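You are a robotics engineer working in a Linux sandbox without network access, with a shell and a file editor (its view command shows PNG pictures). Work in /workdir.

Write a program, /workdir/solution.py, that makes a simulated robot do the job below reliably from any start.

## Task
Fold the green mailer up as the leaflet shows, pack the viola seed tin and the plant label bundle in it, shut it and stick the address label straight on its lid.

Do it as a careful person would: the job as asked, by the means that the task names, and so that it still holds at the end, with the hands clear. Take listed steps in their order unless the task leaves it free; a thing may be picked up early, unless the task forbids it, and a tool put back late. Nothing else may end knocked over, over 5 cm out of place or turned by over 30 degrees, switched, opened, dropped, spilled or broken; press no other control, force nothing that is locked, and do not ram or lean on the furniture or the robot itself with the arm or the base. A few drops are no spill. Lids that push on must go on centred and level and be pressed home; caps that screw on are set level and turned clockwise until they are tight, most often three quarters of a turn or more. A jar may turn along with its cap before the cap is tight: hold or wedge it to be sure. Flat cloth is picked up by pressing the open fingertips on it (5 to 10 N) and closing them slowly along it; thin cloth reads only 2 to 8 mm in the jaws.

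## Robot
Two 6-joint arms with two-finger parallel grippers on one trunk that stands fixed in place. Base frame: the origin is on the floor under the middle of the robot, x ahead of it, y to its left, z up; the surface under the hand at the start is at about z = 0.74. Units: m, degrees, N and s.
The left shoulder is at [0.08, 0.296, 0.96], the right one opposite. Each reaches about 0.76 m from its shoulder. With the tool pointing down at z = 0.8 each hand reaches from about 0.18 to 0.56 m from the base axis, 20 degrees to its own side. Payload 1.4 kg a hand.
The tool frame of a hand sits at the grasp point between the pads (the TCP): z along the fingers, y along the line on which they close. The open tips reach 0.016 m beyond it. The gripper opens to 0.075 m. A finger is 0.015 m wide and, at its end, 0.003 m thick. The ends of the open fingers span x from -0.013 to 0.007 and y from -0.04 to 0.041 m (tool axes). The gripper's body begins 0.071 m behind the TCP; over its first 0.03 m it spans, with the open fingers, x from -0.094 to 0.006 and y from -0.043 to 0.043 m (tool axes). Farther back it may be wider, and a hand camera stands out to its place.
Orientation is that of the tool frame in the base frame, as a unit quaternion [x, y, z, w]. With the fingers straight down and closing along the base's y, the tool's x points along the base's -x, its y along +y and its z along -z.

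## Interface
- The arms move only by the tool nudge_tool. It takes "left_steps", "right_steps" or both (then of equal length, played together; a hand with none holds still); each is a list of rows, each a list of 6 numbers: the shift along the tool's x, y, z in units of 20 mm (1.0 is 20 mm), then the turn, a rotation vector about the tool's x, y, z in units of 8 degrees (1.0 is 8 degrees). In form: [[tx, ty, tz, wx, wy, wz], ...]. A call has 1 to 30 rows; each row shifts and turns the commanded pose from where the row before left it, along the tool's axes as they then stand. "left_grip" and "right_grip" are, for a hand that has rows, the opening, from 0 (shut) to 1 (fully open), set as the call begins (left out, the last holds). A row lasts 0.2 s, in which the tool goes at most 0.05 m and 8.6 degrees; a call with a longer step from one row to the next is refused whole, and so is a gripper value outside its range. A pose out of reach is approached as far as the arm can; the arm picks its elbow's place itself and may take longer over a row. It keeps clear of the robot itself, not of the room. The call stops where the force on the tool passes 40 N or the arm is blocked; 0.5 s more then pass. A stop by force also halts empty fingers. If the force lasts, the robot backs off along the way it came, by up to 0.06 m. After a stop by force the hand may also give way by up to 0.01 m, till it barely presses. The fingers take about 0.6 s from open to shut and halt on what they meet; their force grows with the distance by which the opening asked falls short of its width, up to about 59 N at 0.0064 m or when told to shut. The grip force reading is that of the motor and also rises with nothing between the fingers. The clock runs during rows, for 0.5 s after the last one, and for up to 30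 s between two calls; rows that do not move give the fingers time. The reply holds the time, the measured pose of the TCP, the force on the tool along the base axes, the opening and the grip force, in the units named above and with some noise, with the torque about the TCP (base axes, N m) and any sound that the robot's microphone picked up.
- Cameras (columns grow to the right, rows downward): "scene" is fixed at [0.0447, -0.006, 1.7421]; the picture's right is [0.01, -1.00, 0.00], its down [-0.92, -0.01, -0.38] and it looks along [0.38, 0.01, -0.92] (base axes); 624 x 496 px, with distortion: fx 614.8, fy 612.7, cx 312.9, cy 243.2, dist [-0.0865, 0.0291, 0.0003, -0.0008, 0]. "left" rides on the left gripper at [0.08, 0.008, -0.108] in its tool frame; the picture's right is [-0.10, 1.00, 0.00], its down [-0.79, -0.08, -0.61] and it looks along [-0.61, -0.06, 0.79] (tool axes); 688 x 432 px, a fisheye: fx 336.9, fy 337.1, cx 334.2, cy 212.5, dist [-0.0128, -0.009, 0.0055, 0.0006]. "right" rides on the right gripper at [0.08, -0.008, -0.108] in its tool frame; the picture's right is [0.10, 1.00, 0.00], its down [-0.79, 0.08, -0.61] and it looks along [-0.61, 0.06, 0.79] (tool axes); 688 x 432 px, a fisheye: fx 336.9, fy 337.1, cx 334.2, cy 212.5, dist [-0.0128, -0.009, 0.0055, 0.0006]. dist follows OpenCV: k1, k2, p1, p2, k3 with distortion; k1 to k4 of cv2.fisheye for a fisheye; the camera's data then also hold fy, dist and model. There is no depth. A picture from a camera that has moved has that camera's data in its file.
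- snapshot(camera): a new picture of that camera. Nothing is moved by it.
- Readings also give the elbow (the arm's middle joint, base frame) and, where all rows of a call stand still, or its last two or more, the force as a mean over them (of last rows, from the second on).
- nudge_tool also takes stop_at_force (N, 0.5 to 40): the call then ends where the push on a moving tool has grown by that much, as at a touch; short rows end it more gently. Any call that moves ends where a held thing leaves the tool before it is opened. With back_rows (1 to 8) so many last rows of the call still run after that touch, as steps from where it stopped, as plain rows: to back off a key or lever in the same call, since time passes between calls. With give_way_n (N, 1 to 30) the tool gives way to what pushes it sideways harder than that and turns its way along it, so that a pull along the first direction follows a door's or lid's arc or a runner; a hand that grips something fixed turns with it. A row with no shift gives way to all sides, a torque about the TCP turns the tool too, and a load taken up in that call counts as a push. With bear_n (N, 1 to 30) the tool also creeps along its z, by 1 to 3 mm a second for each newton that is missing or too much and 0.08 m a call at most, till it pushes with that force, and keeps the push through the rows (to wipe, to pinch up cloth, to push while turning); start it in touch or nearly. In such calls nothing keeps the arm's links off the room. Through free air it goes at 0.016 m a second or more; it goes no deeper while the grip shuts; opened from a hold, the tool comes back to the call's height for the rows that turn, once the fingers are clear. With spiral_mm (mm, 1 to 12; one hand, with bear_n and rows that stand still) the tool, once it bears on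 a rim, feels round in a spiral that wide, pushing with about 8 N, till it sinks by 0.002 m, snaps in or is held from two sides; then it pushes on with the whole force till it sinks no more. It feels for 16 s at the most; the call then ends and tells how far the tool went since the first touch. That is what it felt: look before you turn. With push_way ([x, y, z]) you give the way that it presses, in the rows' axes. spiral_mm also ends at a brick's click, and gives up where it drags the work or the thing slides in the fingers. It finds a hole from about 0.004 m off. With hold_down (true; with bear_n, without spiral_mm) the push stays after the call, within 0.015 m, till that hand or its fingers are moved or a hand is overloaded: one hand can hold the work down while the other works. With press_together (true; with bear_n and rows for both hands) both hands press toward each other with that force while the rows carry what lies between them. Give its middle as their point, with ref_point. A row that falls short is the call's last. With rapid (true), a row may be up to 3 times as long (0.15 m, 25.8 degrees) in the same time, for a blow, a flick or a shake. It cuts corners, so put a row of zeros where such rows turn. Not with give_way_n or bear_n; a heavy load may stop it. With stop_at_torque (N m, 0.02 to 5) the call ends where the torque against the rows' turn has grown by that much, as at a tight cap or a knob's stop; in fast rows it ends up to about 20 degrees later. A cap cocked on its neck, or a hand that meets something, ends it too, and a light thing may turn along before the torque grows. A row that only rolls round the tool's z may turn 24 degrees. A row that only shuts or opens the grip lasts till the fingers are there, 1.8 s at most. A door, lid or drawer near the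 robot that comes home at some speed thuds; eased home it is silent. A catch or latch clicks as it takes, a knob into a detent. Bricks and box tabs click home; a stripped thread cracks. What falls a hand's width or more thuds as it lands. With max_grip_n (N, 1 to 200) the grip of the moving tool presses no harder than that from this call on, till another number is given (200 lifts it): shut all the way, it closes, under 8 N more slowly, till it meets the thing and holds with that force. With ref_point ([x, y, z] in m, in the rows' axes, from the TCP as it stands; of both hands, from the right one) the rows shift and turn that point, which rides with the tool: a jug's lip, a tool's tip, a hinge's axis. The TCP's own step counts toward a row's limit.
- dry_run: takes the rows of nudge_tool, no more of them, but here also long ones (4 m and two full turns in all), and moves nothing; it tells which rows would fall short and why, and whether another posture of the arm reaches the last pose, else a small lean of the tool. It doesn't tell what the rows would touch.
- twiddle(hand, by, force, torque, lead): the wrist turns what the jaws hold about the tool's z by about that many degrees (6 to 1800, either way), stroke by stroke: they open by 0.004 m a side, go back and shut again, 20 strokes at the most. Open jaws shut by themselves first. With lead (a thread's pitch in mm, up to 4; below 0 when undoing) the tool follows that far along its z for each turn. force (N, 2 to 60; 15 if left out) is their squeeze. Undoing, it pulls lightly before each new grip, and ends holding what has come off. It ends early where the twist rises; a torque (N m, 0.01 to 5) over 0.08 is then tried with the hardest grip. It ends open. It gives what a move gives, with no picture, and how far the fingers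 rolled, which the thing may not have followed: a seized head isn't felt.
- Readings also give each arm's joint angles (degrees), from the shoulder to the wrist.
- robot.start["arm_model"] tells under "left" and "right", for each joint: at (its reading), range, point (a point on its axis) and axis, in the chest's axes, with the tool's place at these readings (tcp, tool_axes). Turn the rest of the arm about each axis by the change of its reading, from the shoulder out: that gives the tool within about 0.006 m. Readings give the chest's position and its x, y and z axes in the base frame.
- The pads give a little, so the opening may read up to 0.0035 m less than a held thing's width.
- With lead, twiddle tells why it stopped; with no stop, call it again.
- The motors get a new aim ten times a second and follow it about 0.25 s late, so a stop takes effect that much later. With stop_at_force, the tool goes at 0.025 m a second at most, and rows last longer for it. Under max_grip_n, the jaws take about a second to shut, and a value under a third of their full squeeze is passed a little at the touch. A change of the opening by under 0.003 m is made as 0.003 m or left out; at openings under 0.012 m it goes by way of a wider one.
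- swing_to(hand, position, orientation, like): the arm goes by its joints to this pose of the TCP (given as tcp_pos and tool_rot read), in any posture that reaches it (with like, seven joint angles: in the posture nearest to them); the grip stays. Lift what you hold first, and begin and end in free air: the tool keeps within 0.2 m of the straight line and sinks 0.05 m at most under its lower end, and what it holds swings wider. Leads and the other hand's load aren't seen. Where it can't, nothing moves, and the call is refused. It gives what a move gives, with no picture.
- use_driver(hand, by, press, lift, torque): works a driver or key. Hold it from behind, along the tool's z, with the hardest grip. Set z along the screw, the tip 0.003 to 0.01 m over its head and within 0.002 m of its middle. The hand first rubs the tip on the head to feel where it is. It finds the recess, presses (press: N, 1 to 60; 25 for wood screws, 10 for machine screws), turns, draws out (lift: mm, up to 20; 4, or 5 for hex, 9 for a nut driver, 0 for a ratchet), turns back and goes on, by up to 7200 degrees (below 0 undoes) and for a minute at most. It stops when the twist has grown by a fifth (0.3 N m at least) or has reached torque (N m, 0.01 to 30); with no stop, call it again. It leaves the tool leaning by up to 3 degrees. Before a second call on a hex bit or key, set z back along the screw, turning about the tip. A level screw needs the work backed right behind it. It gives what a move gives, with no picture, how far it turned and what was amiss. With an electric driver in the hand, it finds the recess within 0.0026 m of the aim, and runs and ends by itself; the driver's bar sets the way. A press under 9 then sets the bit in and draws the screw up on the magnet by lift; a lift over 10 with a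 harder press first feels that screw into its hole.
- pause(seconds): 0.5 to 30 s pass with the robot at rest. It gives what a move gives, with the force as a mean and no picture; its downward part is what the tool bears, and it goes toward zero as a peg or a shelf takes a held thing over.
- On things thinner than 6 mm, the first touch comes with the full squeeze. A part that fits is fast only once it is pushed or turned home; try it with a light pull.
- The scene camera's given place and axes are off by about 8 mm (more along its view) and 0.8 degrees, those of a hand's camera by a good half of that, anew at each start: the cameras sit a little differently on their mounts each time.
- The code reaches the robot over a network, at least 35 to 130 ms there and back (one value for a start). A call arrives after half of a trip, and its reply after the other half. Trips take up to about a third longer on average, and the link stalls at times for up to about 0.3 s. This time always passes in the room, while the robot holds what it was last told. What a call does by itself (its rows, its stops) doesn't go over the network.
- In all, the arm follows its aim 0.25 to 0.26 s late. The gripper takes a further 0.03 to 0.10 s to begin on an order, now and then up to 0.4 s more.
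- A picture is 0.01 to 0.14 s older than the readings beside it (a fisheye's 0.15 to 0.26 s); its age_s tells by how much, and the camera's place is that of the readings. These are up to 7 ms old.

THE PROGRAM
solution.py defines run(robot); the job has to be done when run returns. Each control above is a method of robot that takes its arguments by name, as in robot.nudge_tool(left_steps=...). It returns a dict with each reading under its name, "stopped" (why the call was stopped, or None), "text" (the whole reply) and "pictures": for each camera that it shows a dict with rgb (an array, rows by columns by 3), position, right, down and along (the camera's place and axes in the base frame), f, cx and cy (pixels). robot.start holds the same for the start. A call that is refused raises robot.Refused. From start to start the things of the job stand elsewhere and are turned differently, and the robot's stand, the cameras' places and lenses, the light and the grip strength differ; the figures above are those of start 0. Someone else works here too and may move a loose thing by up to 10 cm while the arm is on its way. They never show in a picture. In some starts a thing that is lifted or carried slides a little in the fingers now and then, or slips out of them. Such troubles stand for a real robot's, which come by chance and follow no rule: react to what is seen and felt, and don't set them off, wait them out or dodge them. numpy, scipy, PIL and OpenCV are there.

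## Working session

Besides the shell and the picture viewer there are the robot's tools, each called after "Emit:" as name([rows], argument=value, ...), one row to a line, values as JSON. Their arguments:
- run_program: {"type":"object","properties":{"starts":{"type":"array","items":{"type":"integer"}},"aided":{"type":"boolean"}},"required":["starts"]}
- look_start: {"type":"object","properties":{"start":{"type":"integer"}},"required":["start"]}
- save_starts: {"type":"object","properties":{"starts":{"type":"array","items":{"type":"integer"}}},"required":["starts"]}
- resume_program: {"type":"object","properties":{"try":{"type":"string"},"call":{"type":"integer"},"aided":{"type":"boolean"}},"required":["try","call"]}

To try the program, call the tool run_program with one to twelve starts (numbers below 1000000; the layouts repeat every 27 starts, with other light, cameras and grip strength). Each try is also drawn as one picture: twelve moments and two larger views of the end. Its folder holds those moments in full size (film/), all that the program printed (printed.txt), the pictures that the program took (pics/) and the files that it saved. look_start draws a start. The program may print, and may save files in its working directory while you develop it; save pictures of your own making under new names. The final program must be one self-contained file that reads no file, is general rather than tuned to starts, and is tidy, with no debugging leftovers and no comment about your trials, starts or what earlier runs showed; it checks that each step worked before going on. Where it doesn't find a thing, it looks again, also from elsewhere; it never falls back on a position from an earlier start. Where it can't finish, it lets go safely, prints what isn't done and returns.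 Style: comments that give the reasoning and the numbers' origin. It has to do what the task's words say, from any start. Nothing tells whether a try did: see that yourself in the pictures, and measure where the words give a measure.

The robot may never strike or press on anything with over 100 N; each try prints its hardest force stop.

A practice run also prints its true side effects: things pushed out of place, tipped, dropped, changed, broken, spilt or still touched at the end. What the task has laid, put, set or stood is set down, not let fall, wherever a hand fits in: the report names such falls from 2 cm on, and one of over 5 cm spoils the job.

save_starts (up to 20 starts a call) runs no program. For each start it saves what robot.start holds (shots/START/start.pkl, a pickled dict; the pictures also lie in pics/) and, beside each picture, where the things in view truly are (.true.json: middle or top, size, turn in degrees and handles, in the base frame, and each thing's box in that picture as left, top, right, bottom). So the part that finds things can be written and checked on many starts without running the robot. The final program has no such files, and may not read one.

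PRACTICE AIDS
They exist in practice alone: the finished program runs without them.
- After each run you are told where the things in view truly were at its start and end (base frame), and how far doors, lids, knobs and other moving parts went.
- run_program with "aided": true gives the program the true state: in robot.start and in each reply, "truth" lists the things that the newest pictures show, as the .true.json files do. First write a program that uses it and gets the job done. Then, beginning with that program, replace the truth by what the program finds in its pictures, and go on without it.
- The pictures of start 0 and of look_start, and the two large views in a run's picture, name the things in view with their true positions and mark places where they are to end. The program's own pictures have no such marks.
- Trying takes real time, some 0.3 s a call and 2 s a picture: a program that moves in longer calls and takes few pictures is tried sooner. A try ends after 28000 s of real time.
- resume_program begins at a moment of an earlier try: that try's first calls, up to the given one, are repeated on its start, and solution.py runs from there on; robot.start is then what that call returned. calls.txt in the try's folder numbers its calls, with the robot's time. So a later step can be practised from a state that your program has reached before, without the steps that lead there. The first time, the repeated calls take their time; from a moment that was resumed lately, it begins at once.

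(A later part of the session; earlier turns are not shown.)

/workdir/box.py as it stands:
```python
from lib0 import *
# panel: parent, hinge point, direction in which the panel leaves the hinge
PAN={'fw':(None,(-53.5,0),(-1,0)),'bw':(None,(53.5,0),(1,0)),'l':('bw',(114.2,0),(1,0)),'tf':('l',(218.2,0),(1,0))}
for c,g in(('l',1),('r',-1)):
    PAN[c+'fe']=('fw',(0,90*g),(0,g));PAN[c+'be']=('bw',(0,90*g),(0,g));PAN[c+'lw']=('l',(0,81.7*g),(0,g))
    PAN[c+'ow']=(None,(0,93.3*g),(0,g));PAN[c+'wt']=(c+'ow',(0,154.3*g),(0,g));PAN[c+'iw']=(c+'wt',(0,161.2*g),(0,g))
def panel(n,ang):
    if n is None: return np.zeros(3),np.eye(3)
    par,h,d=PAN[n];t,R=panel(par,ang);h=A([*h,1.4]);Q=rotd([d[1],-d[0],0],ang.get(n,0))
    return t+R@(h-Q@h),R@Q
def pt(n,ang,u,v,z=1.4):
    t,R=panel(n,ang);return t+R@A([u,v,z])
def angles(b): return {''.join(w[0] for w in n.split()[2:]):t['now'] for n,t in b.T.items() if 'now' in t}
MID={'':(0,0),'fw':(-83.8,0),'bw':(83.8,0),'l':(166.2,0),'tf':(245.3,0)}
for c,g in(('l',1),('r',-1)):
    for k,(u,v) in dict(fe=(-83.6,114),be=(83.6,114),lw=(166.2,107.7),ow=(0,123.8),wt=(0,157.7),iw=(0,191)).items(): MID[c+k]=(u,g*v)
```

```bash
cd /workdir; ls; wc -l src/*.py harness.py; cat mk.sh; cat src/1_base.py src/2_vision.py
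```

```text
__pycache__
box.py
cal1.py
cal2.py
cal3.py
d1.py
dev.py
exp
fit0.py
fr.py
fr2.py
g1.py
g10.py
g11.py
g12.py
g13.py
g14.py
g15.py
g16.py
g17.py
g18.py
g19.py
g2.py
g20.py
g21.py
g22.py
g3.py
g4.py
g5.py
g6.py
g7.py
g8.py
g9.py
geo.py
geo2.py
hand.py
harness.py
last.sh
lg.sh
lib0.py
lib1.py
m1.py
m2.py
m3.py
m4.py
m5.py
main.py
mk.sh
mont.py
pics
pipe.py
pv.py
reh.py
runs
shots
show.py
solution.py
src
start0
t1.py
t2.py
t3.py
t4.py
t5.py
tc.py
tk.py
tk1.py
tv.py
tv2.py
v
vu.py
  187 src/1_base.py
  215 src/2_vision.py
  185 src/3_arm.py
  265 src/4_rig.py
   76 src/5_watch.py
  287 src/7_fold.py
  173 src/8_pack.py
   61 src/9_label.py
   92 harness.py
 1541 total
cat /workdir/src/*.py > /workdir/main.py
"""Fold the green mailer, pack it, shut it and label it.

Lengths are in mm, forces in N and angles in degrees; only joint angles are in radians.

The mailer's frame has its origin under the middle of the floor panel, u toward the lid,
v to the left and z up. Every motion is written once, for the left hand in that frame, and
is mirrored in v for the right hand.
"""
import re
from collections import namedtuple

import cv2
import numpy as np
from scipy.ndimage import map_coordinates
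from scipy.optimize import least_squares
from scipy.spatial.transform import Rotation

X, Y, Z = np.eye(3)
MIRROR = np.diag([1.0, -1.0, 1.0])
DOWN = np.diag([-1.0, 1.0, -1.0])  # fingers down, closing along v, camera toward the robot
TABLE_Z = 740.0


class Trouble(Exception):
    """A step did not go as meant."""


# ---------------------------------------------------------------------------- geometry

def vec(*values):
    return np.array(values, float)


def norm(v):
    return np.linalg.norm(v, axis=-1)


def unit(v):
    v = np.asarray(v, float)
    return v / (norm(v)[..., None] + 1e-12)


def rotation(rotvec):
    x, y, z = rotvec
    angle = np.sqrt(x * x + y * y + z * z) + 1e-12
    k = np.array([[0, -z, y], [z, 0, -x], [-y, x, 0]]) / angle
    return np.eye(3) + np.sin(angle) * k + (1 - np.cos(angle)) * k @ k


def rotvec_of(matrix):
    return Rotation.from_matrix(matrix).as_rotvec()


def about(axis, degrees):
    return rotation(axis * np.radians(degrees))


def flat_frame(x, y, yaw, z=TABLE_Z):
    """Origin and axes of something that lies level."""
    return vec(x, y, z), about(Z, yaw)


def grid(*ticks):
    return np.stack(np.meshgrid(*ticks, indexing='ij'), -1).reshape(-1, len(ticks)).astype(float)


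def leaning(along_u, along_v, yaw=0):
    """Tool down, turned by yaw, its fingers then swung toward +u and +v by these angles."""
    return rotation(np.radians([along_v, -along_u, 0])) @ about(Z, yaw) @ DOWN


def pointing(fingers, closing):
    """Tool with its fingers along one direction, closing as nearly as can be along the other."""
    z = unit(fingers)
    y = unit(closing - z * (closing @ z))
    return np.stack([np.cross(y, z), y, z], 1)


# ---------------------------------------------------------------------------- the mailer

THICKNESS = 2.8
FLOOR_U, FLOOR_V = 53.5, 93.3  # the creases round the floor
LID_U, TUCK_U = 114.2, 218.2  # where lid and tuck flap begin
EAR_V, WING_V = 90.0, 81.7  # where ears and lid wings begin
INNER_V, RIM_V = 161.2, 219.0  # where the inner side wall begins and ends

Panel = namedtuple('Panel', 'parent crease outward outline')


def build_panels():
    """The flat blank, as measured in rectified pictures. The right half's names end in _r."""
    def whole(*left):
        return list(left) + [(u, -v) for u, v in reversed(left)]

    panels = {
        'floor': Panel(None, None, None, whole((FLOOR_U, FLOOR_V), (-FLOOR_U, FLOOR_V))),
        'front': Panel('floor', -FLOOR_U * X, -X, whole((-FLOOR_U, EAR_V), (-113.5, EAR_V))),
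        'back': Panel('floor', FLOOR_U * X, X, whole((LID_U, EAR_V), (FLOOR_U, EAR_V))),
        'lid': Panel('back', LID_U * X, X, whole((TUCK_U, WING_V), (LID_U, WING_V))),
        'tuck': Panel('lid', TUCK_U * X, X, whole((272.4, 58), (267, 72), (254, 77), (TUCK_U, 77))),
    }
    ear = [(56, EAR_V), (111.5, EAR_V), (110, 114), (95.5, 138), (56, 138)]
    sides = {
        'front_ear': ('front', EAR_V, [(-u, v) for u, v in reversed(ear)]),
        'back_ear': ('back', EAR_V, ear),
        'wing': ('lid', WING_V, [(117, WING_V), (210.5, WING_V), (192.5, 133.7), (160, 133.7),
                                 (141.5, 120.5), (125, 103.5), (117.5, 90)]),
        'outer': ('floor', FLOOR_V, [(-54.7, FLOOR_V), (54.7, FLOOR_V), (54.7, 154.3), (-54.7, 154.3)]),
        'top': ('outer', 154.3, [(-50.3, 154.3), (50.3, 154.3), (50.3, INNER_V), (-50.3, INNER_V)]),
        'inner': ('top', INNER_V, [(-50.3, INNER_V), (50.3, INNER_V), (47.5, RIM_V), (-47.5, RIM_V)]),
    }
    for name, (parent, v, outline) in sides.items():
        panels[name] = Panel(parent, v * Y, Y, outline)
        panels[name + '_r'] = Panel(parent + '_r' if parent in sides else parent, -v * Y, -Y,
                                    [(a, -b) for a, b in reversed(outline)])
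    return panels


PANELS = build_panels()
NAMES = list(PANELS)
CREASES = NAMES[1:]


def lineage(name):
    return [] if name is None else lineage(PANELS[name].parent) + [name]


def folded(name, angles):
    """The shift and turn that take a panel from the flat blank to its folded place."""
    panel = PANELS[name]
    if panel.parent is None:
        return np.zeros(3), np.eye(3)
    shift, turn = folded(panel.parent, angles)
    hinge = panel.crease + THICKNESS / 2 * Z
    fold = about(vec(panel.outward[1], -panel.outward[0], 0), angles.get(name, 0))
    return shift + turn @ (hinge - fold @ hinge), turn @ fold


def spot(name, u, v, z=THICKNESS / 2, **angles):
    """Where the blank's point (u, v, z) of that panel is at these crease angles."""
    shift, turn = folded(name, angles)
    return shift + turn @ vec(u, v, z)


def facing(name, **angles):
    """The normal of the panel's inner face."""
    return folded(name, angles)[1][:, 2]


def filling(outline, spacing):
    """Evenly spread points inside an outline."""
    corners = np.array(outline, np.float32)
    ticks = [np.arange(low + spacing / 2, high, spacing) for low, high in zip(corners.min(0), corners.max(0))]
    inside = [p for p in grid(*ticks) if cv2.pointPolygonTest(corners, tuple(p), True) > 3]
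    return np.array([[*p, THICKNESS / 2] for p in inside]).reshape(-1, 3)


class Mailer:
    """Where the mailer lies and how far each crease is folded."""

    # Every outline is padded to eight edges, so that all panels fit in one array.
    EDGES = np.array([[[(*p.outline[(i + k) % len(p.outline)], THICKNESS / 2) for k in (0, 1)]
                       for i in range(8)] for p in PANELS.values()])
    DOTS = [filling(p.outline, 16) for p in PANELS.values()]
    CARRIES = {crease: np.array([crease in lineage(name) for name in NAMES]) for crease in CREASES}

    def __init__(self, pose, angles=None):
        self.pose = np.array(pose, float)  # x, y, yaw
        self.angles = {**dict.fromkeys(CREASES, 0.0), **(angles or {})}
        self.frame = origin, axes = flat_frame(*self.pose)
        places = [folded(name, self.angles) for name in NAMES]
        self.shifts = np.array([origin + axes @ shift for shift, _ in places])
        self.turns = np.array([axes @ turn for _, turn in places])
        self.edges = self.shifts[:, None, None] + np.einsum('pij,pekj->peki', self.turns, self.EDGES)

    def with_angles(self, **angles):
        return Mailer(self.pose, {**self.angles, **angles})

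    def dots(self):
        return np.vstack([shift + dots @ turn.T for shift, turn, dots in zip(self.shifts, self.turns, self.DOTS)])

    def hinge(self, crease):
        i, panel = NAMES.index(crease), PANELS[crease]
        return (self.shifts[i] + self.turns[i] @ (panel.crease + THICKNESS / 2 * Z),
                self.turns[i] @ np.cross(panel.outward, Z))


# ---------------------------------------------------------------------------- pictures

# Colours are divided by the table's, which takes out the light and the camera's cast. The card
# then reads as below, and anything grey, such as a hand, as a multiple of (1, 1.08, 1.26).
CARD_COLOUR = vec(0.39, 0.73, 0.60)
EXCESS_GREEN = vec(-0.69, 1, -0.31)  # gives zero on both table and grey, 0.275 on the card


def sample(image, pixels, outside=0.0):
    return map_coordinates(image, [pixels[..., 1], pixels[..., 0]], order=1, cval=outside)


def ridges(image, steepness):
    """Edge points to a fraction of a pixel, with the direction in which the image rises."""
    slope = np.stack([cv2.Sobel(image, cv2.CV_32F, *d, scale=1 / 8) for d in ((1, 0), (0, 1))], -1)
    size = norm(slope)
    rows, columns = np.nonzero(size > steepness)
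    pixels, uphill, here = np.c_[columns, rows].astype(float), unit(slope[rows, columns]), size[rows, columns]
    before, after = sample(size, pixels - uphill), sample(size, pixels + uphill)
    peak = (here >= before) & (here > after)
    shift = (before - after)[peak] / (before - 2 * here + after)[peak] / 2
    return pixels[peak] + shift[:, None] * uphill[peak], uphill[peak]


class Picture:
    """One picture with its camera's place; eye and axes are corrected by the calibration."""

    def __init__(self, shot, table_colour=None):
        self.focal, self.middle = vec(shot['f'], shot.get('fy', shot['f'])), vec(shot['cx'], shot['cy'])
        self.fisheye = shot.get('model') == 'fisheye'
        self.lens = np.array(shot.get('dist', np.zeros(5)), float)
        self.eye = 1000 * np.array(shot['position'], float)
        self.axes = Rotation.from_matrix(np.array([shot['right'], shot['down'], shot['along']]).T).as_matrix()
        self.told = self.eye, self.axes
        rgb = cv2.GaussianBlur(shot['rgb'].astype(np.float32), (0, 0), 0.9)
        self.table_colour = self.guess_table_colour(rgb) if table_colour is None else table_colour
        self.rgb = (rgb / self.table_colour).astype(np.float32)
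        red, green, blue = np.moveaxis(self.rgb, -1, 0)
        self.excess = (self.rgb @ EXCESS_GREEN).astype(np.float32)
        greenness, blueness = self.excess / (green + 0.08), (blue - red) / (blue + red + 0.05)
        self.card = greenness > 0.17  # half the card's
        self.table = (abs(greenness) < 0.07) & (abs(blueness) < 0.055) & (green > 0.35) & (green < 1.4)
        # Where the mailer surely is not. Pale things count only from a hand: from above they may be an arm.
        self.behind = self.table | ((green > 1.3) & ~self.card & self.fisheye)
        self.background = cv2.erode(self.behind.astype(np.uint8), np.ones((5, 5), np.uint8))
        self.outline = None

    @staticmethod
    def guess_table_colour(rgb):
        """The card is green under any cast. It suggests the table's colour, which is then sought nearby."""
        colours = rgb[::3, ::3].reshape(-1, 3) + 1
        card = colours[colours @ EXCESS_GREEN > 0.25 * colours[:, 1] + 3]
        if len(card) < 100:
            raise Trouble('no green card in view')
        guess = np.median(card, 0) / CARD_COLOUR
        for spread in (0.06, 0.04, 0.04):
            ratio = np.log(colours / guess)
            shade = ratio.mean(1)
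            near = (abs(shade) < 0.3) & (norm(ratio - shade[:, None]) < spread)
            guess = np.median(colours[near], 0) if near.sum() > 100 else guess
        return guess

    def bend(self, flat):
        """The lens: ideal image coordinates (angles, in a fisheye) to real ones."""
        r2, k = (flat ** 2).sum(-1, keepdims=True), self.lens
        if self.fisheye:
            return flat * (1 + r2 * (k[0] + r2 * (k[1] + r2 * (k[2] + r2 * k[3]))))
        skew = k[[3, 2]]
        return flat * (1 + r2 * (k[0] + r2 * (k[1] + r2 * k[4])) + 2 * (flat @ skew)[..., None]) + r2 * skew

    def pixels(self, points):
        seen = (points - self.eye) @ self.axes
        if self.fisheye:
            flat = unit(seen[..., :2]) * np.arctan2(norm(seen[..., :2]), seen[..., 2])[..., None]
        else:
            flat = seen[..., :2] / np.maximum(seen[..., 2:], 1)
        return self.bend(np.clip(flat, -1.6, 1.6)) * self.focal + self.middle

    def rays(self, pixels):
        """Unit rays in the camera's own axes."""
        flat = real = (pixels - self.middle) / self.focal
        for _ in range(8):
            flat = flat + real - self.bend(flat)
        if self.fisheye:
            angle = norm(flat)[..., None]
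            return np.concatenate([unit(flat) * np.sin(angle), np.cos(angle)], -1)
        return unit(np.concatenate([flat, np.ones_like(flat[..., :1])], -1))

    def lookup(self, image, points):
        """The image's values where these points show, and zero out of view."""
        column, row = np.moveaxis(np.rint(self.pixels(points)).astype(int), -1, 0)
        inside = (column >= 0) & (column < image.shape[1]) & (row >= 0) & (row < image.shape[0])
        values = image[row * inside, column * inside]
        values[~inside] = 0
        return values

    def card_edges(self, most=450):
        """Rays through the card's edges, the direction across each, and which of them are firm.

        Card against background is firm: it must be the mailer's outline. Card against card may be
        an edge or a shadow. Card against anything else may be a hand in front of it, and is left out.
        """
        if self.outline is None:
            # The leaflet's green drawings are small patches of their own.
            labels, sizes = cv2.connectedComponentsWithStats(self.card.astype(np.uint8))[1:3]
            card = (self.card & (sizes[labels, cv2.CC_STAT_AREA] > (1500 if self.fisheye else 700))).astype(np.float32)
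            behind = self.behind.astype(np.float32)
            pixels, inward = ridges(self.excess, 0.025)
            within, beyond = pixels + 2.5 * inward, pixels - 3.5 * inward
            firm = (sample(card, within) > 0.9) & (sample(behind, beyond) > 0.9) & (sample(behind, beyond - 2 * inward) > 0.5)
            folds, uphill = ridges(np.log(self.rgb[..., 1] + 0.25), 0.03)
            inner = (sample(card, folds + 4 * uphill) > 0.9) & (sample(card, folds - 4 * uphill) > 0.9)
            groups = [np.c_[pixels, inward][firm], np.c_[folds, uphill][inner]]
            groups = [g[np.linspace(0, len(g) - 1, min(len(g), most)).astype(int)] for g in groups]
            found = np.vstack(groups)
            rays = self.rays(found[:, :2])
            along = self.rays(found[:, :2] + found[:, [3, 2]] * [-1, 1])
            self.outline = rays, unit(np.cross(rays, along)), np.arange(len(found)) < len(groups[0])
        return self.outline


Match = namedtuple('Match', 'gap normal ray depth panel firm')


def match_edges(mailer, picture, eye, axes):
    """Pair each edge point with an edge of the model; gap is how far it lies outside that edge.

    With the eye, an edge spans a plane, and a convex panel shows where a ray is inside all of its
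    planes. That holds for any lens.
    """
    rays, across, firm = picture.card_edges()
    rays, across, each = rays @ axes.T, across @ axes.T, np.arange(len(rays))
    normals = mailer.turns[:, :, 2]
    ends = mailer.edges - eye
    height = (ends[:, 0, 0] * normals).sum(1)
    ends = ends - (np.sign(height)[:, None] * normals * THICKNESS / 2)[:, None, None]  # the face in view
    planes = unit(np.cross(ends[:, :, 0], ends[:, :, 1])) * -np.sign(height)[:, None, None]
    beyond = np.einsum('ni,pei->npe', rays, planes, optimize=True)
    edge, outside = beyond.argmax(2), beyond.max(2)
    # Seen edge-on, the planes leave an endless sliver: a cone round the panel cuts it off.
    corners = unit(ends[:, :, 0])
    axis = unit(corners.sum(1))
    width = np.arccos(np.einsum('pei,pi->pe', corners, axis).min(1))
    outside = np.maximum(outside, np.arccos(np.clip(rays @ axis.T, -1, 1)) - width - 0.003)
    a, b = np.moveaxis(ends[np.arange(len(NAMES)), edge], 2, 0)
    normal = planes[np.arange(len(NAMES)), edge]
    depth = norm(np.cross(a, b)) / (norm(np.cross(rays[:, None], b - a)) + 1e-9)
    depth = np.minimum(depth, np.maximum(norm(a), norm(b)))
    gap = outside * depth
    cover = np.where(gap < -3, abs(height / (rays @ normals.T + 1e-9)), np.inf).min(1)
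    hidden = depth > cover[:, None] + 6
    askew = abs(np.einsum('npi,ni->np', normal, across)) < 0.9
    loose = abs(gap) + 1000 * (hidden | askew)
    panel = np.where(firm, outside.argmin(1), loose.argmin(1))
    gap = np.where(firm | (loose[each, panel] < 1000), gap[each, panel], 1000)
    return Match(gap, normal[each, panel], rays, depth[each, panel], panel, firm)


def edge_noise(match, picture):
    """Half a pixel from the picture and 0.7 mm from the model's outline."""
    return np.hypot(0.7, 0.5 * match.depth / picture.focal[0])


Fit = namedtuple('Fit', 'mailer cameras weight')


def fit_mailer(mailer, pictures, pose_doubt, angle_doubts, camera_doubt, reaches, firm_only=False):
    """Robust Gauss-Newton on the edges for the mailer's pose, some creases and a small shift and
    turn of each camera. The doubts are the priors' spreads; reaches say from how far an edge
    pulls in each round. weight is the inverse covariance of the unknowns, in that order.
    """
    creases = list(angle_doubts)
    first = 3 + len(creases)
    prior = 1 / np.r_[pose_doubt, list(angle_doubts.values()), np.tile(np.repeat(camera_doubt, 3), len(pictures))] ** 2
    change, start, degree = np.zeros(len(prior)), mailer, np.radians(1)
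    for reach in reaches:
        weight, pull = np.diag(prior), prior * change
        cameras = change[first:].reshape(-1, 6)
        for i, (picture, camera) in enumerate(zip(pictures, cameras)):
            eye = picture.eye + camera[:3]
            m = match_edges(mailer, picture, eye, rotation(degree * camera[3:]) @ picture.axes)
            points = eye + m.ray * m.depth[:, None]
            slope = np.zeros((len(points), len(prior)))
            slope[:, :2] = -m.normal[:, :2]
            slope[:, 2] = -degree * np.cross(points - mailer.frame[0], m.normal)[:, 2]
            for k, crease in enumerate(creases):
                hinge, axis = mailer.hinge(crease)
                slope[:, 3 + k] = -degree * (np.cross(points - hinge, m.normal) @ axis) * Mailer.CARRIES[crease][m.panel]
            slope[:, first + 6 * i:first + 6 * i + 6] = np.c_[m.normal, degree * np.cross(points - eye, m.normal)]
            noise = edge_noise(m, picture)
            scale = np.maximum(np.where(m.firm, reach, min(reach, 4)), 2 * noise)
            # Neighbouring points share their errors, so ten of them count as one.
            trust = np.where(m.firm, 0.1, 0 if firm_only else 0.04) / (1 + (m.gap / scale) ** 2) ** 2 / (scale / 2) ** 2
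            weight += slope.T @ (slope * trust[:, None])
            pull += slope.T @ (trust * m.gap)
        change -= np.linalg.solve(weight, pull)
        mailer = Mailer(start.pose + change[:3],
                        {**start.angles, **{c: start.angles[c] + d for c, d in zip(creases, change[3:])}})
    return Fit(mailer, change[first:].reshape(-1, 6), weight)


def search_pose(mailer, pictures, poses):
    """Of these poses, the one that puts most of the model on card and least of it on the table."""
    origin, axes = mailer.frame
    dots = (mailer.dots()[::3] - origin) @ axes
    scores = np.zeros(len(poses))
    for picture in pictures:
        votes = picture.card.astype(np.int8) - picture.table
        for yaw in np.unique(poses[:, 2]):
            these = poses[:, 2] == yaw
            points = (dots @ about(Z, yaw).T + TABLE_Z * Z) + (poses[these] * [1, 1, 0])[:, None]
            scores[these] += picture.lookup(votes, points).mean(1)
    return Mailer(poses[scores.argmax()], mailer.angles), scores.max()
```

```bash
cd /workdir; cat src/3_arm.py src/4_rig.py
```

```text
# ---------------------------------------------------------------------------- the arms

# From robot.start['arm_model']: a turret, three pitch joints, a swing out of the arm's plane
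# and a roll. Counted as below, both arms are the same.
SHOULDER, UPPER_ARM, FOREARM, WRIST = 20.0, 264.0, 252.4, 73.9
ELBOW_KINK = np.radians(13.76)  # the elbow's reading when the arm is straight
WRIST_TO_TCP = vec(44, 0, 166.4)
JOINT_LOW = np.radians([-146, -86, 18, -86.5, -86.5, -116.5])
JOINT_HIGH = np.radians([146, 116, 173, 86.5, 86.5, 116.5])
# Measured by pressing on the table and by reversing: the joints' stiffness (N mm a radian), how
# far weight pulls each past its aim and how far friction leaves it behind.
JOINT_STIFFNESS = 1000 * vec(64, 64, 64, 16, 10, 7.7)
JOINT_SAG = np.radians([0, 0.18, 0.22, -0.1, 0, 0])
JOINT_LAG = np.radians([0.23, 0.25, 0.57, 0.58, 0.45, 0.35])
SHOULDER_LAG = np.radians(0.0008)  # more per mm of lever of elbow, wrist and hand together

TIP = vec(-3, 0, 15.5)  # between the ends of the fingers, in tool axes
OPEN = 75.0
# The hand's bulk as balls, in tool axes with their radii: body, wrist and camera.
HAND_BALLS = np.array([[-65, 0, -95, 42], [-20, 0, -95, 42], [-44, 0, -160, 33], [88, 0, -118, 25]])


def linkage(q):
    """The TCP, the tool's axes, and a point and the axis of each joint, from the arm's base."""
    turret = rotation(Z * q[0])
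    upper, fore, wrist = (turret @ rotation(Y * a) for a in (q[1], q[1] + q[2] - ELBOW_KINK, q[1] + q[2] + q[3]))
    tool = wrist @ rotation(-X * q[4]) @ rotation(Z * q[5])
    points = np.cumsum([0 * X, SHOULDER * turret[:, 0], UPPER_ARM * upper[:, 2], FOREARM * fore[:, 2],
                        WRIST * wrist[:, 2], 0 * X], 0)
    axes = np.array([Z, turret[:, 1], turret[:, 1], turret[:, 1], -wrist[:, 0], tool[:, 2]])
    return points[-1] + tool @ WRIST_TO_TCP, tool, points, axes


def posture(tcp, tool):
    """The inverse of linkage with the elbow up, for one pose or many. Too far a pose gives an
    elbow angle below the straight arm's."""
    centre = tcp - tool @ WRIST_TO_TCP
    turret = np.arctan2(centre[..., 1], centre[..., 0])
    outward = np.stack([np.cos(turret), np.sin(turret), 0 * turret], -1)
    sideways = np.cross(Z, outward)
    x, y, z = np.moveaxis(tool, -1, 0)
    pitch = np.arctan2((z * outward).sum(-1), z[..., 2]) % (2 * np.pi)
    swing = np.arcsin(np.clip((z * sideways).sum(-1), -1, 1))
    swing_axis = -np.cos(pitch)[..., None] * outward + np.sin(pitch)[..., None] * Z
    roll = np.arctan2((y * swing_axis).sum(-1), -(x * swing_axis).sum(-1))
    out, up = norm(centre[..., :2]) - SHOULDER - WRIST * np.sin(pitch), centre[..., 2] - WRIST * np.cos(pitch)
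    cosine = (out ** 2 + up ** 2 - UPPER_ARM ** 2 - FOREARM ** 2) / (2 * UPPER_ARM * FOREARM)
    bend = np.arccos(np.clip(cosine, -1, 1))
    shoulder = np.arctan2(out, up) - np.arctan2(FOREARM * np.sin(bend), UPPER_ARM + FOREARM * np.cos(bend))
    elbow = bend + ELBOW_KINK
    return np.stack([turret, shoulder, elbow - 2 * np.maximum(cosine - 1, 0), pitch - shoulder - elbow, swing, roll], -1)


def leeway(q):
    """Degrees from the nearest end of a joint's range."""
    return np.degrees(np.minimum(q - JOINT_LOW, JOINT_HIGH - q).min(-1))


# A step of a path: the fingertips' place, the tool's axes, the force they are to exert and the
# number of rows. What is left out stays as it was.
To = namedtuple('To', 'point turn push rows', defaults=(None,) * 4)


class Arm:
    """One arm: its calibration, its readings, and the commands that get its fingertips to a place."""

    # Spreads of the calibration's unknowns, from the robot's description: six joint offsets,
    # then shift and turn of the arm's base and of the camera on its mount (mm and radians).
    DOUBT = np.repeat([0.05, 0.05, 5, 0.015, 4, 0.01], 3)

    def __init__(self, name, start):
        self.name, self.suffix = name, '' if name == 'left' else '_r'
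        self.mirror = np.eye(3) if name == 'left' else MIRROR
        joints = 1000 * (np.array(start['arm_model'][name]['point']) + start['chest position'])
        self.base = vec(*joints[0, :2], joints[1, 2])
        self.errors = np.zeros(18)
        self.read(start)
        tcp, tool = self.reading
        eye, axes = Picture(start['pictures'][name], np.ones(3)).told
        self.mount = tool.T @ (eye - tcp), tool.T @ axes
        self.resync()

    def own(self, name):
        """The panel of that name on this arm's side."""
        return name + self.suffix if name + self.suffix in PANELS else name

    def read(self, reply):
        self.reading = (1000 * np.array(reply[self.name + '_tcp_pos']),
                        Rotation.from_quat(reply[self.name + '_tool_rot']).as_matrix())
        self.q = posture(self.reading[0] - self.base, self.reading[1])
        self.force = np.array(reply[self.name + '_force'])
        self.gap = 1000 * reply[self.name + '_finger_gap']

    def resync(self, sent=None):
        """Aim at where the hand is. After a stop the robot's command is that pose too."""
        self.sent, self.aim_q, self.aim = sent or self.reading, self.q, self.true_pose(self.q)
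        self.push, self.heading = np.zeros(3), np.zeros(6)

    def told_pose(self, q):
        tcp, tool = linkage(q)[:2]
        return self.base + tcp, tool

    def true_pose(self, q, errors=None):
        errors = self.errors if errors is None else errors
        tcp, tool = linkage(q + errors[:6])[:2]
        tilt = rotation(errors[9:12])
        return self.base + errors[6:9] + tilt @ tcp, tilt @ tool

    def true_camera(self, q, errors=None):
        errors = self.errors if errors is None else errors
        tcp, tool = self.true_pose(q, errors)
        return tcp + tool @ (self.mount[0] + errors[12:15]), tool @ rotation(errors[15:]) @ self.mount[1]

    def balls(self, q):
        """The hand's balls in the room, then those of the wrist's motor and of the forearm."""
        tcp, tool, points, axes = linkage(q + self.errors[:6])
        centres = [*(tcp + HAND_BALLS[:, :3] @ tool.T), points[4] + 70 * axes[4], *np.linspace(points[3], points[2], 4)]
        return self.base + centres, np.r_[HAND_BALLS[:, 3], 30, np.full(4, 36)]

    def joints_at(self, step, frame, tip=TIP):
        """The joints for a step of a path, whether or not they are within their range."""
        axes = frame[1] @ self.mirror
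        tool = axes @ step.turn @ self.mirror
        return self.joints_for(frame[0] + axes @ step.point - tool @ self.mirror @ tip, tool)

    def joints_of(self, picture):
        """The joints' readings at a picture, which follow from its camera's told place."""
        tool = picture.told[1] @ self.mount[1].T
        return posture(picture.told[0] - tool @ self.mount[0] - self.base, tool)

    def joints_for(self, tcp, tool):
        tilt = rotation(self.errors[9:12])
        return posture((tcp - self.base - self.errors[6:9]) @ tilt, tilt.T @ tool) - self.errors[:6]

    def solve(self, point, tool, tip):
        """Joints that put the tip on the point. Beyond their range the tool's attitude gives way."""
        q = self.joints_for(point - tool @ tip, tool)
        if (q > JOINT_LOW).all() and (q < JOINT_HIGH).all():
            return q

        def misses(q):
            tcp, turned = self.true_pose(q)
            return np.r_[tcp + turned @ tip - point, 10 * rotvec_of(turned @ tool.T)]

        best = least_squares(misses, np.clip(q, JOINT_LOW + 0.01, JOINT_HIGH - 0.01), bounds=(JOINT_LOW, JOINT_HIGH),
                             ftol=1e-4)
        if norm(best.fun[:3]) > 5:
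            raise Trouble(f'the {self.name} hand cannot reach that far')
        return best.x

    def command(self, q, push, tip):
        """The pose to ask for so that the soft joints come to rest at q and exert that push."""
        self.heading = np.clip(self.heading + (q - self.aim_q) / np.radians(0.15), -1, 1)
        self.aim_q = q
        tcp, tool, points, axes = linkage(q + self.errors[:6])
        torques = (np.cross(axes, tcp + tool @ tip - points) @ push)
        levers = norm(np.array([points[2], points[3], tcp - tool @ vec(44, 0, 100)])[:, :2] - points[1, :2]).sum()
        lag = JOINT_LAG + np.eye(6)[1] * SHOULDER_LAG * levers
        return self.told_pose(np.clip(q - JOINT_SAG + lag * self.heading + torques / JOINT_STIFFNESS,
                                      JOINT_LOW - 0.015, JOINT_HIGH + 0.015))

    def plan(self, steps, frame, tip, stride):
        """One command a row. The tip goes straight; the attitude goes the way of the joints."""
        (origin, axes), tip, commands = frame, self.mirror @ tip, []
        axes = axes @ self.mirror
        for step in steps:
            start, q0, push0 = self.aim[0] + self.aim[1] @ tip, self.aim_q, self.push
            end = start if step.point is None else origin + axes @ step.point
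            tool = self.aim[1] if step.turn is None else axes @ step.turn @ self.mirror
            push = push0 if step.push is None else axes @ (step.push * np.ones(3))
            q1 = self.solve(end, tool, tip)
            rows = step.rows or int(np.ceil(max(norm(end - start) / stride, np.degrees(abs(q1 - q0).max()) / 8,
                                                norm(rotvec_of(tool @ self.aim[1].T)) / np.radians(6.5),
                                                norm(push - push0) / 5, 1) - 1e-6))
            for t in np.arange(1, rows + 1) / rows:
                q = q1 if t == 1 else self.solve(start + t * (end - start), self.true_pose(q0 + t * (q1 - q0))[1], tip)
                commands.append(self.command(q, push0 + t * (push - push0), tip))
            self.aim, self.push = (end - tool @ tip, tool), push
        return commands

    def local(self, pose, frame, tip):
        axes = frame[1] @ self.mirror
        return (pose[0] + pose[1] @ self.mirror @ tip - frame[0]) @ axes, axes.T @ pose[1] @ self.mirror


# ---------------------------------------------------------------------------- moving and looking

class Lost(Trouble):
    """What the fingers carried has left them."""


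class Rig:
    """The two arms and three cameras, and what is known of the mailer."""

    def __init__(self, robot):
        self.robot = robot
        self.left, self.right = self.arms = Arm('left', robot.start), Arm('right', robot.start)
        self.scene_error = np.zeros(6)
        self.table_colours = {}
        self.mailer = None
        self.sounds = ''

    def call(self, control, **arguments):
        try:
            reply = getattr(self.robot, control)(**arguments)
        except self.robot.Refused as refusal:
            raise Trouble(f'{control} was refused: {refusal}') from refusal
        if 'left_tcp_pos' in reply:
            for arm in self.arms:
                arm.read(reply)
            self.sounds += ' '.join(re.findall('heard: (.*)', reply['text'])) + ' '
        return reply

    def other(self, arm):
        return self.right if arm is self.left else self.left

    def settle(self, arm):
        """Rows are relative, so the robot's command has to be known: this sets it to where the hand is."""
        arm.resync()
        self.call('swing_to', hand=arm.name, position=(arm.sent[0] / 1000).tolist(),
                  orientation=Rotation.from_matrix(arm.sent[1]).as_quat().tolist())

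    def move(self, paths, frame=None, tip=TIP, stride=20, gap=None, squeeze=200, still=0, carrying=False):
        """Play a path for one arm or for both, in the mailer's frame unless another is given."""
        plans = {arm: arm.plan(steps or [To()], frame or self.mailer.frame, tip, stride) for arm, steps in paths.items()}
        length = max(map(len, plans.values())) + still
        queue = [{arm: plan[min(i, len(plan) - 1)] for arm, plan in plans.items()} for i in range(length)]
        options = {} if gap is None else {arm.name + '_grip': gap / OPEN for arm in paths}
        # Lifting the limit on the squeeze while opening jerks what is held, so it is only set to close.
        if gap is not None and all(gap <= max(arm.gap, 0) for arm in paths):
            options['max_grip_n'] = squeeze
        interruptions = 0
        while queue:
            rows, sources = self.rows_for(queue)
            reply = self.call('nudge_tool', **options, **{arm.name + '_steps': rows[arm] for arm in rows})
            options, stop = {}, reply['stopped']
            short = re.search(r'out of reach.*?row (\d+).*?short by ([\d.]+) m and ([\d.]+) deg', reply['text'])
            interruptions += bool(stop or short)
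            if stop and 'left the tool' in reply['text'] and not carrying and interruptions < 5:
                # Card that shifts in the jaws counts as lost and stops the call. That takes the
                # push out of both hands, so both are sent their commands again.
                row = int(re.search(r'stopped in row (\d+)', reply['text']).group(1))
                queue = [{**{arm: arm.sent for arm in self.arms}, **entry}
                         for entry in queue[sources[min(row, len(sources)) - 1]:]]
                for arm in self.arms:
                    arm.sent = arm.reading
            elif stop:
                for arm in self.arms:
                    arm.resync()
                raise (Lost if 'left the tool' in reply['text'] else Trouble)(f'a move stopped: {stop}')
            elif short:
                # A row that falls short ends the call, and the command stays where that row got to.
                done = sources[int(short.group(1)) - 1]
                for arm in rows:
                    arm.sent = queue[done][arm]
                if float(short.group(2)) > 0.002 or float(short.group(3)) > 4 or interruptions >= 5:
                    for arm in rows:
                        arm.resync(arm.sent)
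                    raise Trouble('a move fell short')
                queue = queue[done + 1:]
            else:
                queue = queue[sources[-1] + 1:]

    @staticmethod
    def rows_for(queue):
        """As much of the queue as fits in one call, and the entry that each row comes from."""
        rows, sources = {arm: [] for arm in queue[0]}, []
        for i, entry in enumerate(queue):
            changes = {arm: (tcp - arm.sent[0], rotvec_of(arm.sent[1].T @ tool)) for arm, (tcp, tool) in entry.items()}
            # A row may go 50 mm and 8.6 degrees, and a call may have 30 rows.
            count = 1 + int(max(max(norm(shift) / 49, np.degrees(norm(turn)) / 8.5) for shift, turn in changes.values()))
            if len(sources) + count > 30:
                break
            for arm, (shift, turn) in changes.items():
                for k in range(count):
                    axes = arm.sent[1] @ rotation(turn * k / count)
                    rows[arm].append((np.r_[shift @ axes / 20, np.degrees(turn) / 8] / count).tolist())
                arm.sent = entry[arm]
            sources += [i] * count
        return rows, sources

    def go(self, arm, *steps, **options):
        self.move({arm: steps}, **options)

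    def pinch(self, arm, squeeze):
        self.go(arm, gap=0, squeeze=squeeze, still=5)  # the jaws take a second under a limit

    def wait(self, seconds):
        self.call('pause', seconds=seconds)

    def at(self, arm, tip=TIP, frame=None):
        """Where the fingertips are, in the arm's own mirrored frame."""
        return arm.local(arm.true_pose(arm.q), frame or self.mailer.frame, tip)[0]

    def aimed_at(self, arm, tip=TIP, frame=None):
        return arm.local(arm.aim, frame or self.mailer.frame, tip)[0]

    def picture(self, camera, shot=None):
        picture = Picture(shot or self.call('snapshot', camera=camera)['pictures'][camera], self.table_colours.get(camera))
        picture.arm = {arm.name: arm for arm in self.arms}.get(camera)
        self.place_camera(picture)
        return picture

    def camera_of(self, picture, errors):
        if picture.arm:
            return picture.arm.true_camera(picture.arm.joints_of(picture), errors)
        return picture.told[0] + errors[:3], rotation(errors[3:]) @ picture.told[1]

    def place_camera(self, picture):
        picture.eye, picture.axes = self.camera_of(picture, picture.arm.errors if picture.arm else self.scene_error)

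    # ------------------------------------------------------------------------ calibration

    def park(self, *arms):
        """Out to the side and above everything on the table."""
        self.move({arm: [To(vec(260, 340, 190), leaning(5, 0))] for arm in arms}, frame=flat_frame(0, 0, 0), stride=45)

    def find_blank(self):
        """From the scene camera, and once more with the arms out of its way if that is unclear."""
        for attempt in range(3):
            try:
                picture = self.picture('scene')
                poses = grid(np.arange(180, 580, 14), np.arange(-320, 321, 14), np.arange(-55, 56, 5))
                mailer, score = search_pose(Mailer((0, 0, 0)), [picture], poses)
                if score > 0.45:
                    self.mailer = fit_mailer(mailer, [picture], (20, 20, 8), {}, (0.1, 0.01), (20, 12, 8, 5, 3), True).mailer
                    return picture
            except Trouble:
                pass
            self.move({arm: [To(vec(260 - 60 * attempt, 380 + 50 * attempt, 200), leaning(5, 10))] for arm in self.arms},
                      frame=flat_frame(0, 0, 0), stride=45)
        raise Trouble('the flat mailer was not found')

    def camera_slopes(self, arm, q):
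        """How the hand camera's place depends on the calibration's unknowns, each scaled by its spread."""
        eye, axes = arm.true_camera(q)
        moved = [arm.true_camera(q, arm.errors + 0.01 * change) for change in np.diag(Arm.DOUBT)]
        return 100 * np.array([np.r_[e - eye, 250 * rotvec_of(a @ axes.T)] for e, a in moved]).T

    def calibration_postures(self, arm, lens, count=11):
        """Postures that see much of the blank's outline and together tell most about the arm."""
        rng, (origin, axes) = np.random.default_rng(0), self.mailer.frame
        corners = self.mailer.edges[:, :, 0].reshape(-1, 3)
        corners = corners[norm(corners - origin) > 120]
        candidates = []
        for _ in range(3000):
            tool = leaning(rng.uniform(-10, 45), rng.uniform(-50, 20), rng.uniform(-120, 120))
            tool = axes @ arm.mirror @ tool @ arm.mirror
            q = arm.joints_for(origin + axes @ arm.mirror @ rng.uniform((-60, -30, 110), (130, 130, 170)), tool)
            if tool[2, 2] > -0.6 or min((q - JOINT_LOW).min(), (JOINT_HIGH - q).min()) < 0.2:
                continue
            lens.eye, lens.axes = arm.true_camera(q)
            pixels = lens.pixels(corners)
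            # The hand fills the picture's lower part, and the chest plate reaches out to x = 110.
            seen = (abs(pixels[:, 0] - lens.middle[0]) < 290) & (pixels[:, 1] > 20) & (pixels[:, 1] < 300)
            if seen.mean() > 0.6 and min(lens.eye[0], arm.true_pose(q)[0][0] - 130 * tool[0, 2]) > 215 and len(candidates) < 120:
                candidates.append((q, self.camera_slopes(arm, q)))
        chosen, known = [], np.eye(18)
        while candidates and len(chosen) < count:
            q, slopes = candidates.pop(np.argmax([np.linalg.slogdet(known + s.T @ s)[1] for _, s in candidates]))
            known += slopes.T @ slopes
            chosen.append(q)
        route = [arm.q]
        while chosen:
            route.append(chosen.pop(np.argmin([abs(q - route[-1]).max() for q in chosen])))
        return route[1:]

    def sight(self, picture, doubt):
        """The camera's place in the blank's frame as this picture tells it, and its weights; or None."""
        self.place_camera(picture)
        reaches = [r for r in (40, 30, 20, 14, 10, 7, 5, 3, 2, 2) if r <= 8 * doubt]
        fit = fit_mailer(self.mailer, [picture], (1e-3,) * 3, {}, (4 * doubt, doubt), reaches, True)
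        eye, axes = picture.eye + fit.cameras[0, :3], rotation(np.radians(fit.cameras[0, 3:])) @ picture.axes
        match = match_edges(self.mailer, picture, eye, axes)
        fits = (abs(match.gap) < 2 * edge_noise(match, picture))[match.firm]
        if fits.sum() < 120 or fits.mean() < 0.7:
            return None
        # A hand rests about 0.6 mm and 0.15 degrees off any calibration.
        spread = np.linalg.inv(fit.weight[3:, 3:]) + np.diag(np.repeat([0.6, 0.15], 3) ** 2) * (picture.arm is not None)
        origin, turn = self.mailer.frame
        return picture, (eye - origin) @ turn, turn.T @ axes, np.linalg.cholesky(np.linalg.inv(spread)).T

    def adjust(self, sights):
        """The errors of both arms and of the scene camera, and the blank's pose, that fit all sights."""
        doubt = np.r_[Arm.DOUBT, Arm.DOUBT, np.repeat([10, 0.012], 3), 100, 100, 20]
        slots = {self.left: slice(0, 18), self.right: slice(18, 36), None: slice(36, 42)}
        centre = np.r_[np.zeros(42), self.mailer.pose]
        unknowns = np.r_[self.left.errors, self.right.errors, self.scene_error, self.mailer.pose]

        def miss(sight, values):
            picture, eye, axes, weights = sight
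            origin, turn = flat_frame(*values[42:])
            expected = self.camera_of(picture, values[slots[picture.arm]])
            return weights @ np.r_[expected[0] - origin - turn @ eye, np.degrees(rotvec_of(expected[1] @ (turn @ axes).T))]

        for round_ in range(3):
            weight, pull = np.eye(45), (unknowns - centre) / doubt
            for sight in sights:
                now, slope = miss(sight, unknowns), np.zeros((6, 45))
                for k in np.r_[slots[sight[0].arm], 42:45]:
                    slope[:, k] = 1000 * (miss(sight, unknowns + np.eye(45)[k] * doubt / 1000) - now)
                trust = 1 / (1 + now @ now / 30) if round_ else 1
                weight += trust * slope.T @ slope
                pull += trust * slope.T @ now
            unknowns -= doubt * np.linalg.solve(weight, pull)
        self.left.errors, self.right.errors, self.scene_error = (unknowns[s] for s in slots.values())
        self.mailer = Mailer(unknowns[42:])
        return np.array([norm(miss(sight, unknowns)) for sight in sights])

    def calibrate(self):
        """The hands are some degrees and so a centimetre or two from where they read. The flat
        blank is a target of known shape: each hand looks at it from many postures."""
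        for arm in self.arms:
            self.settle(arm)
        for _ in range(3):
            pictures = [self.find_blank()]
            self.table_colours['scene'] = pictures[0].table_colour
            self.park(*self.arms)
            pictures.append(self.picture('scene'))
            sights = list(filter(None, [self.sight(p, 5) for p in pictures]))
            for arm in self.arms:
                lens = Picture(self.robot.start['pictures'][arm.name], np.ones(3))
                for i, q in enumerate(self.calibration_postures(arm, lens)):
                    # By the joints' readings, so that the path does not change as the calibration grows.
                    arm.aim = arm.true_pose(arm.aim_q)
                    tcp, tool = arm.true_pose(q)
                    self.go(arm, To(arm.mirror @ tcp, arm.mirror @ tool @ arm.mirror), frame=flat_frame(0, 0, 0, 0),
                            tip=0 * TIP, stride=45, gap=OPEN, still=1)
                    pictures.append(self.picture(arm.name))
                    sights += filter(None, [self.sight(pictures[-1], 5)])
                    if i in (0, 3):
                        self.adjust(sights)
                self.table_colours[arm.name] = np.median([p.table_colour for p in pictures if p.arm is arm], 0)
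                arm.aim = arm.true_pose(arm.aim_q)
                self.park(arm)
                pictures.append(self.picture('scene'))
                self.adjust(sights)
            sights = list(filter(None, [self.sight(p, 1) for p in pictures]))
            misses = self.adjust(sights)
            for arm in self.arms:
                arm.aim = arm.true_pose(arm.aim_q)
            for picture in pictures:
                self.place_camera(picture)
            # Sights that disagree mean that the blank was moved meanwhile.
            agreeing = [sight[0].arm for sight, miss in zip(sights, misses) if miss < 7]
            if min(map(agreeing.count, self.arms)) >= 8 and agreeing.count(None) >= 3:
                return pictures
        raise Trouble('the arms could not be calibrated on the blank')
```

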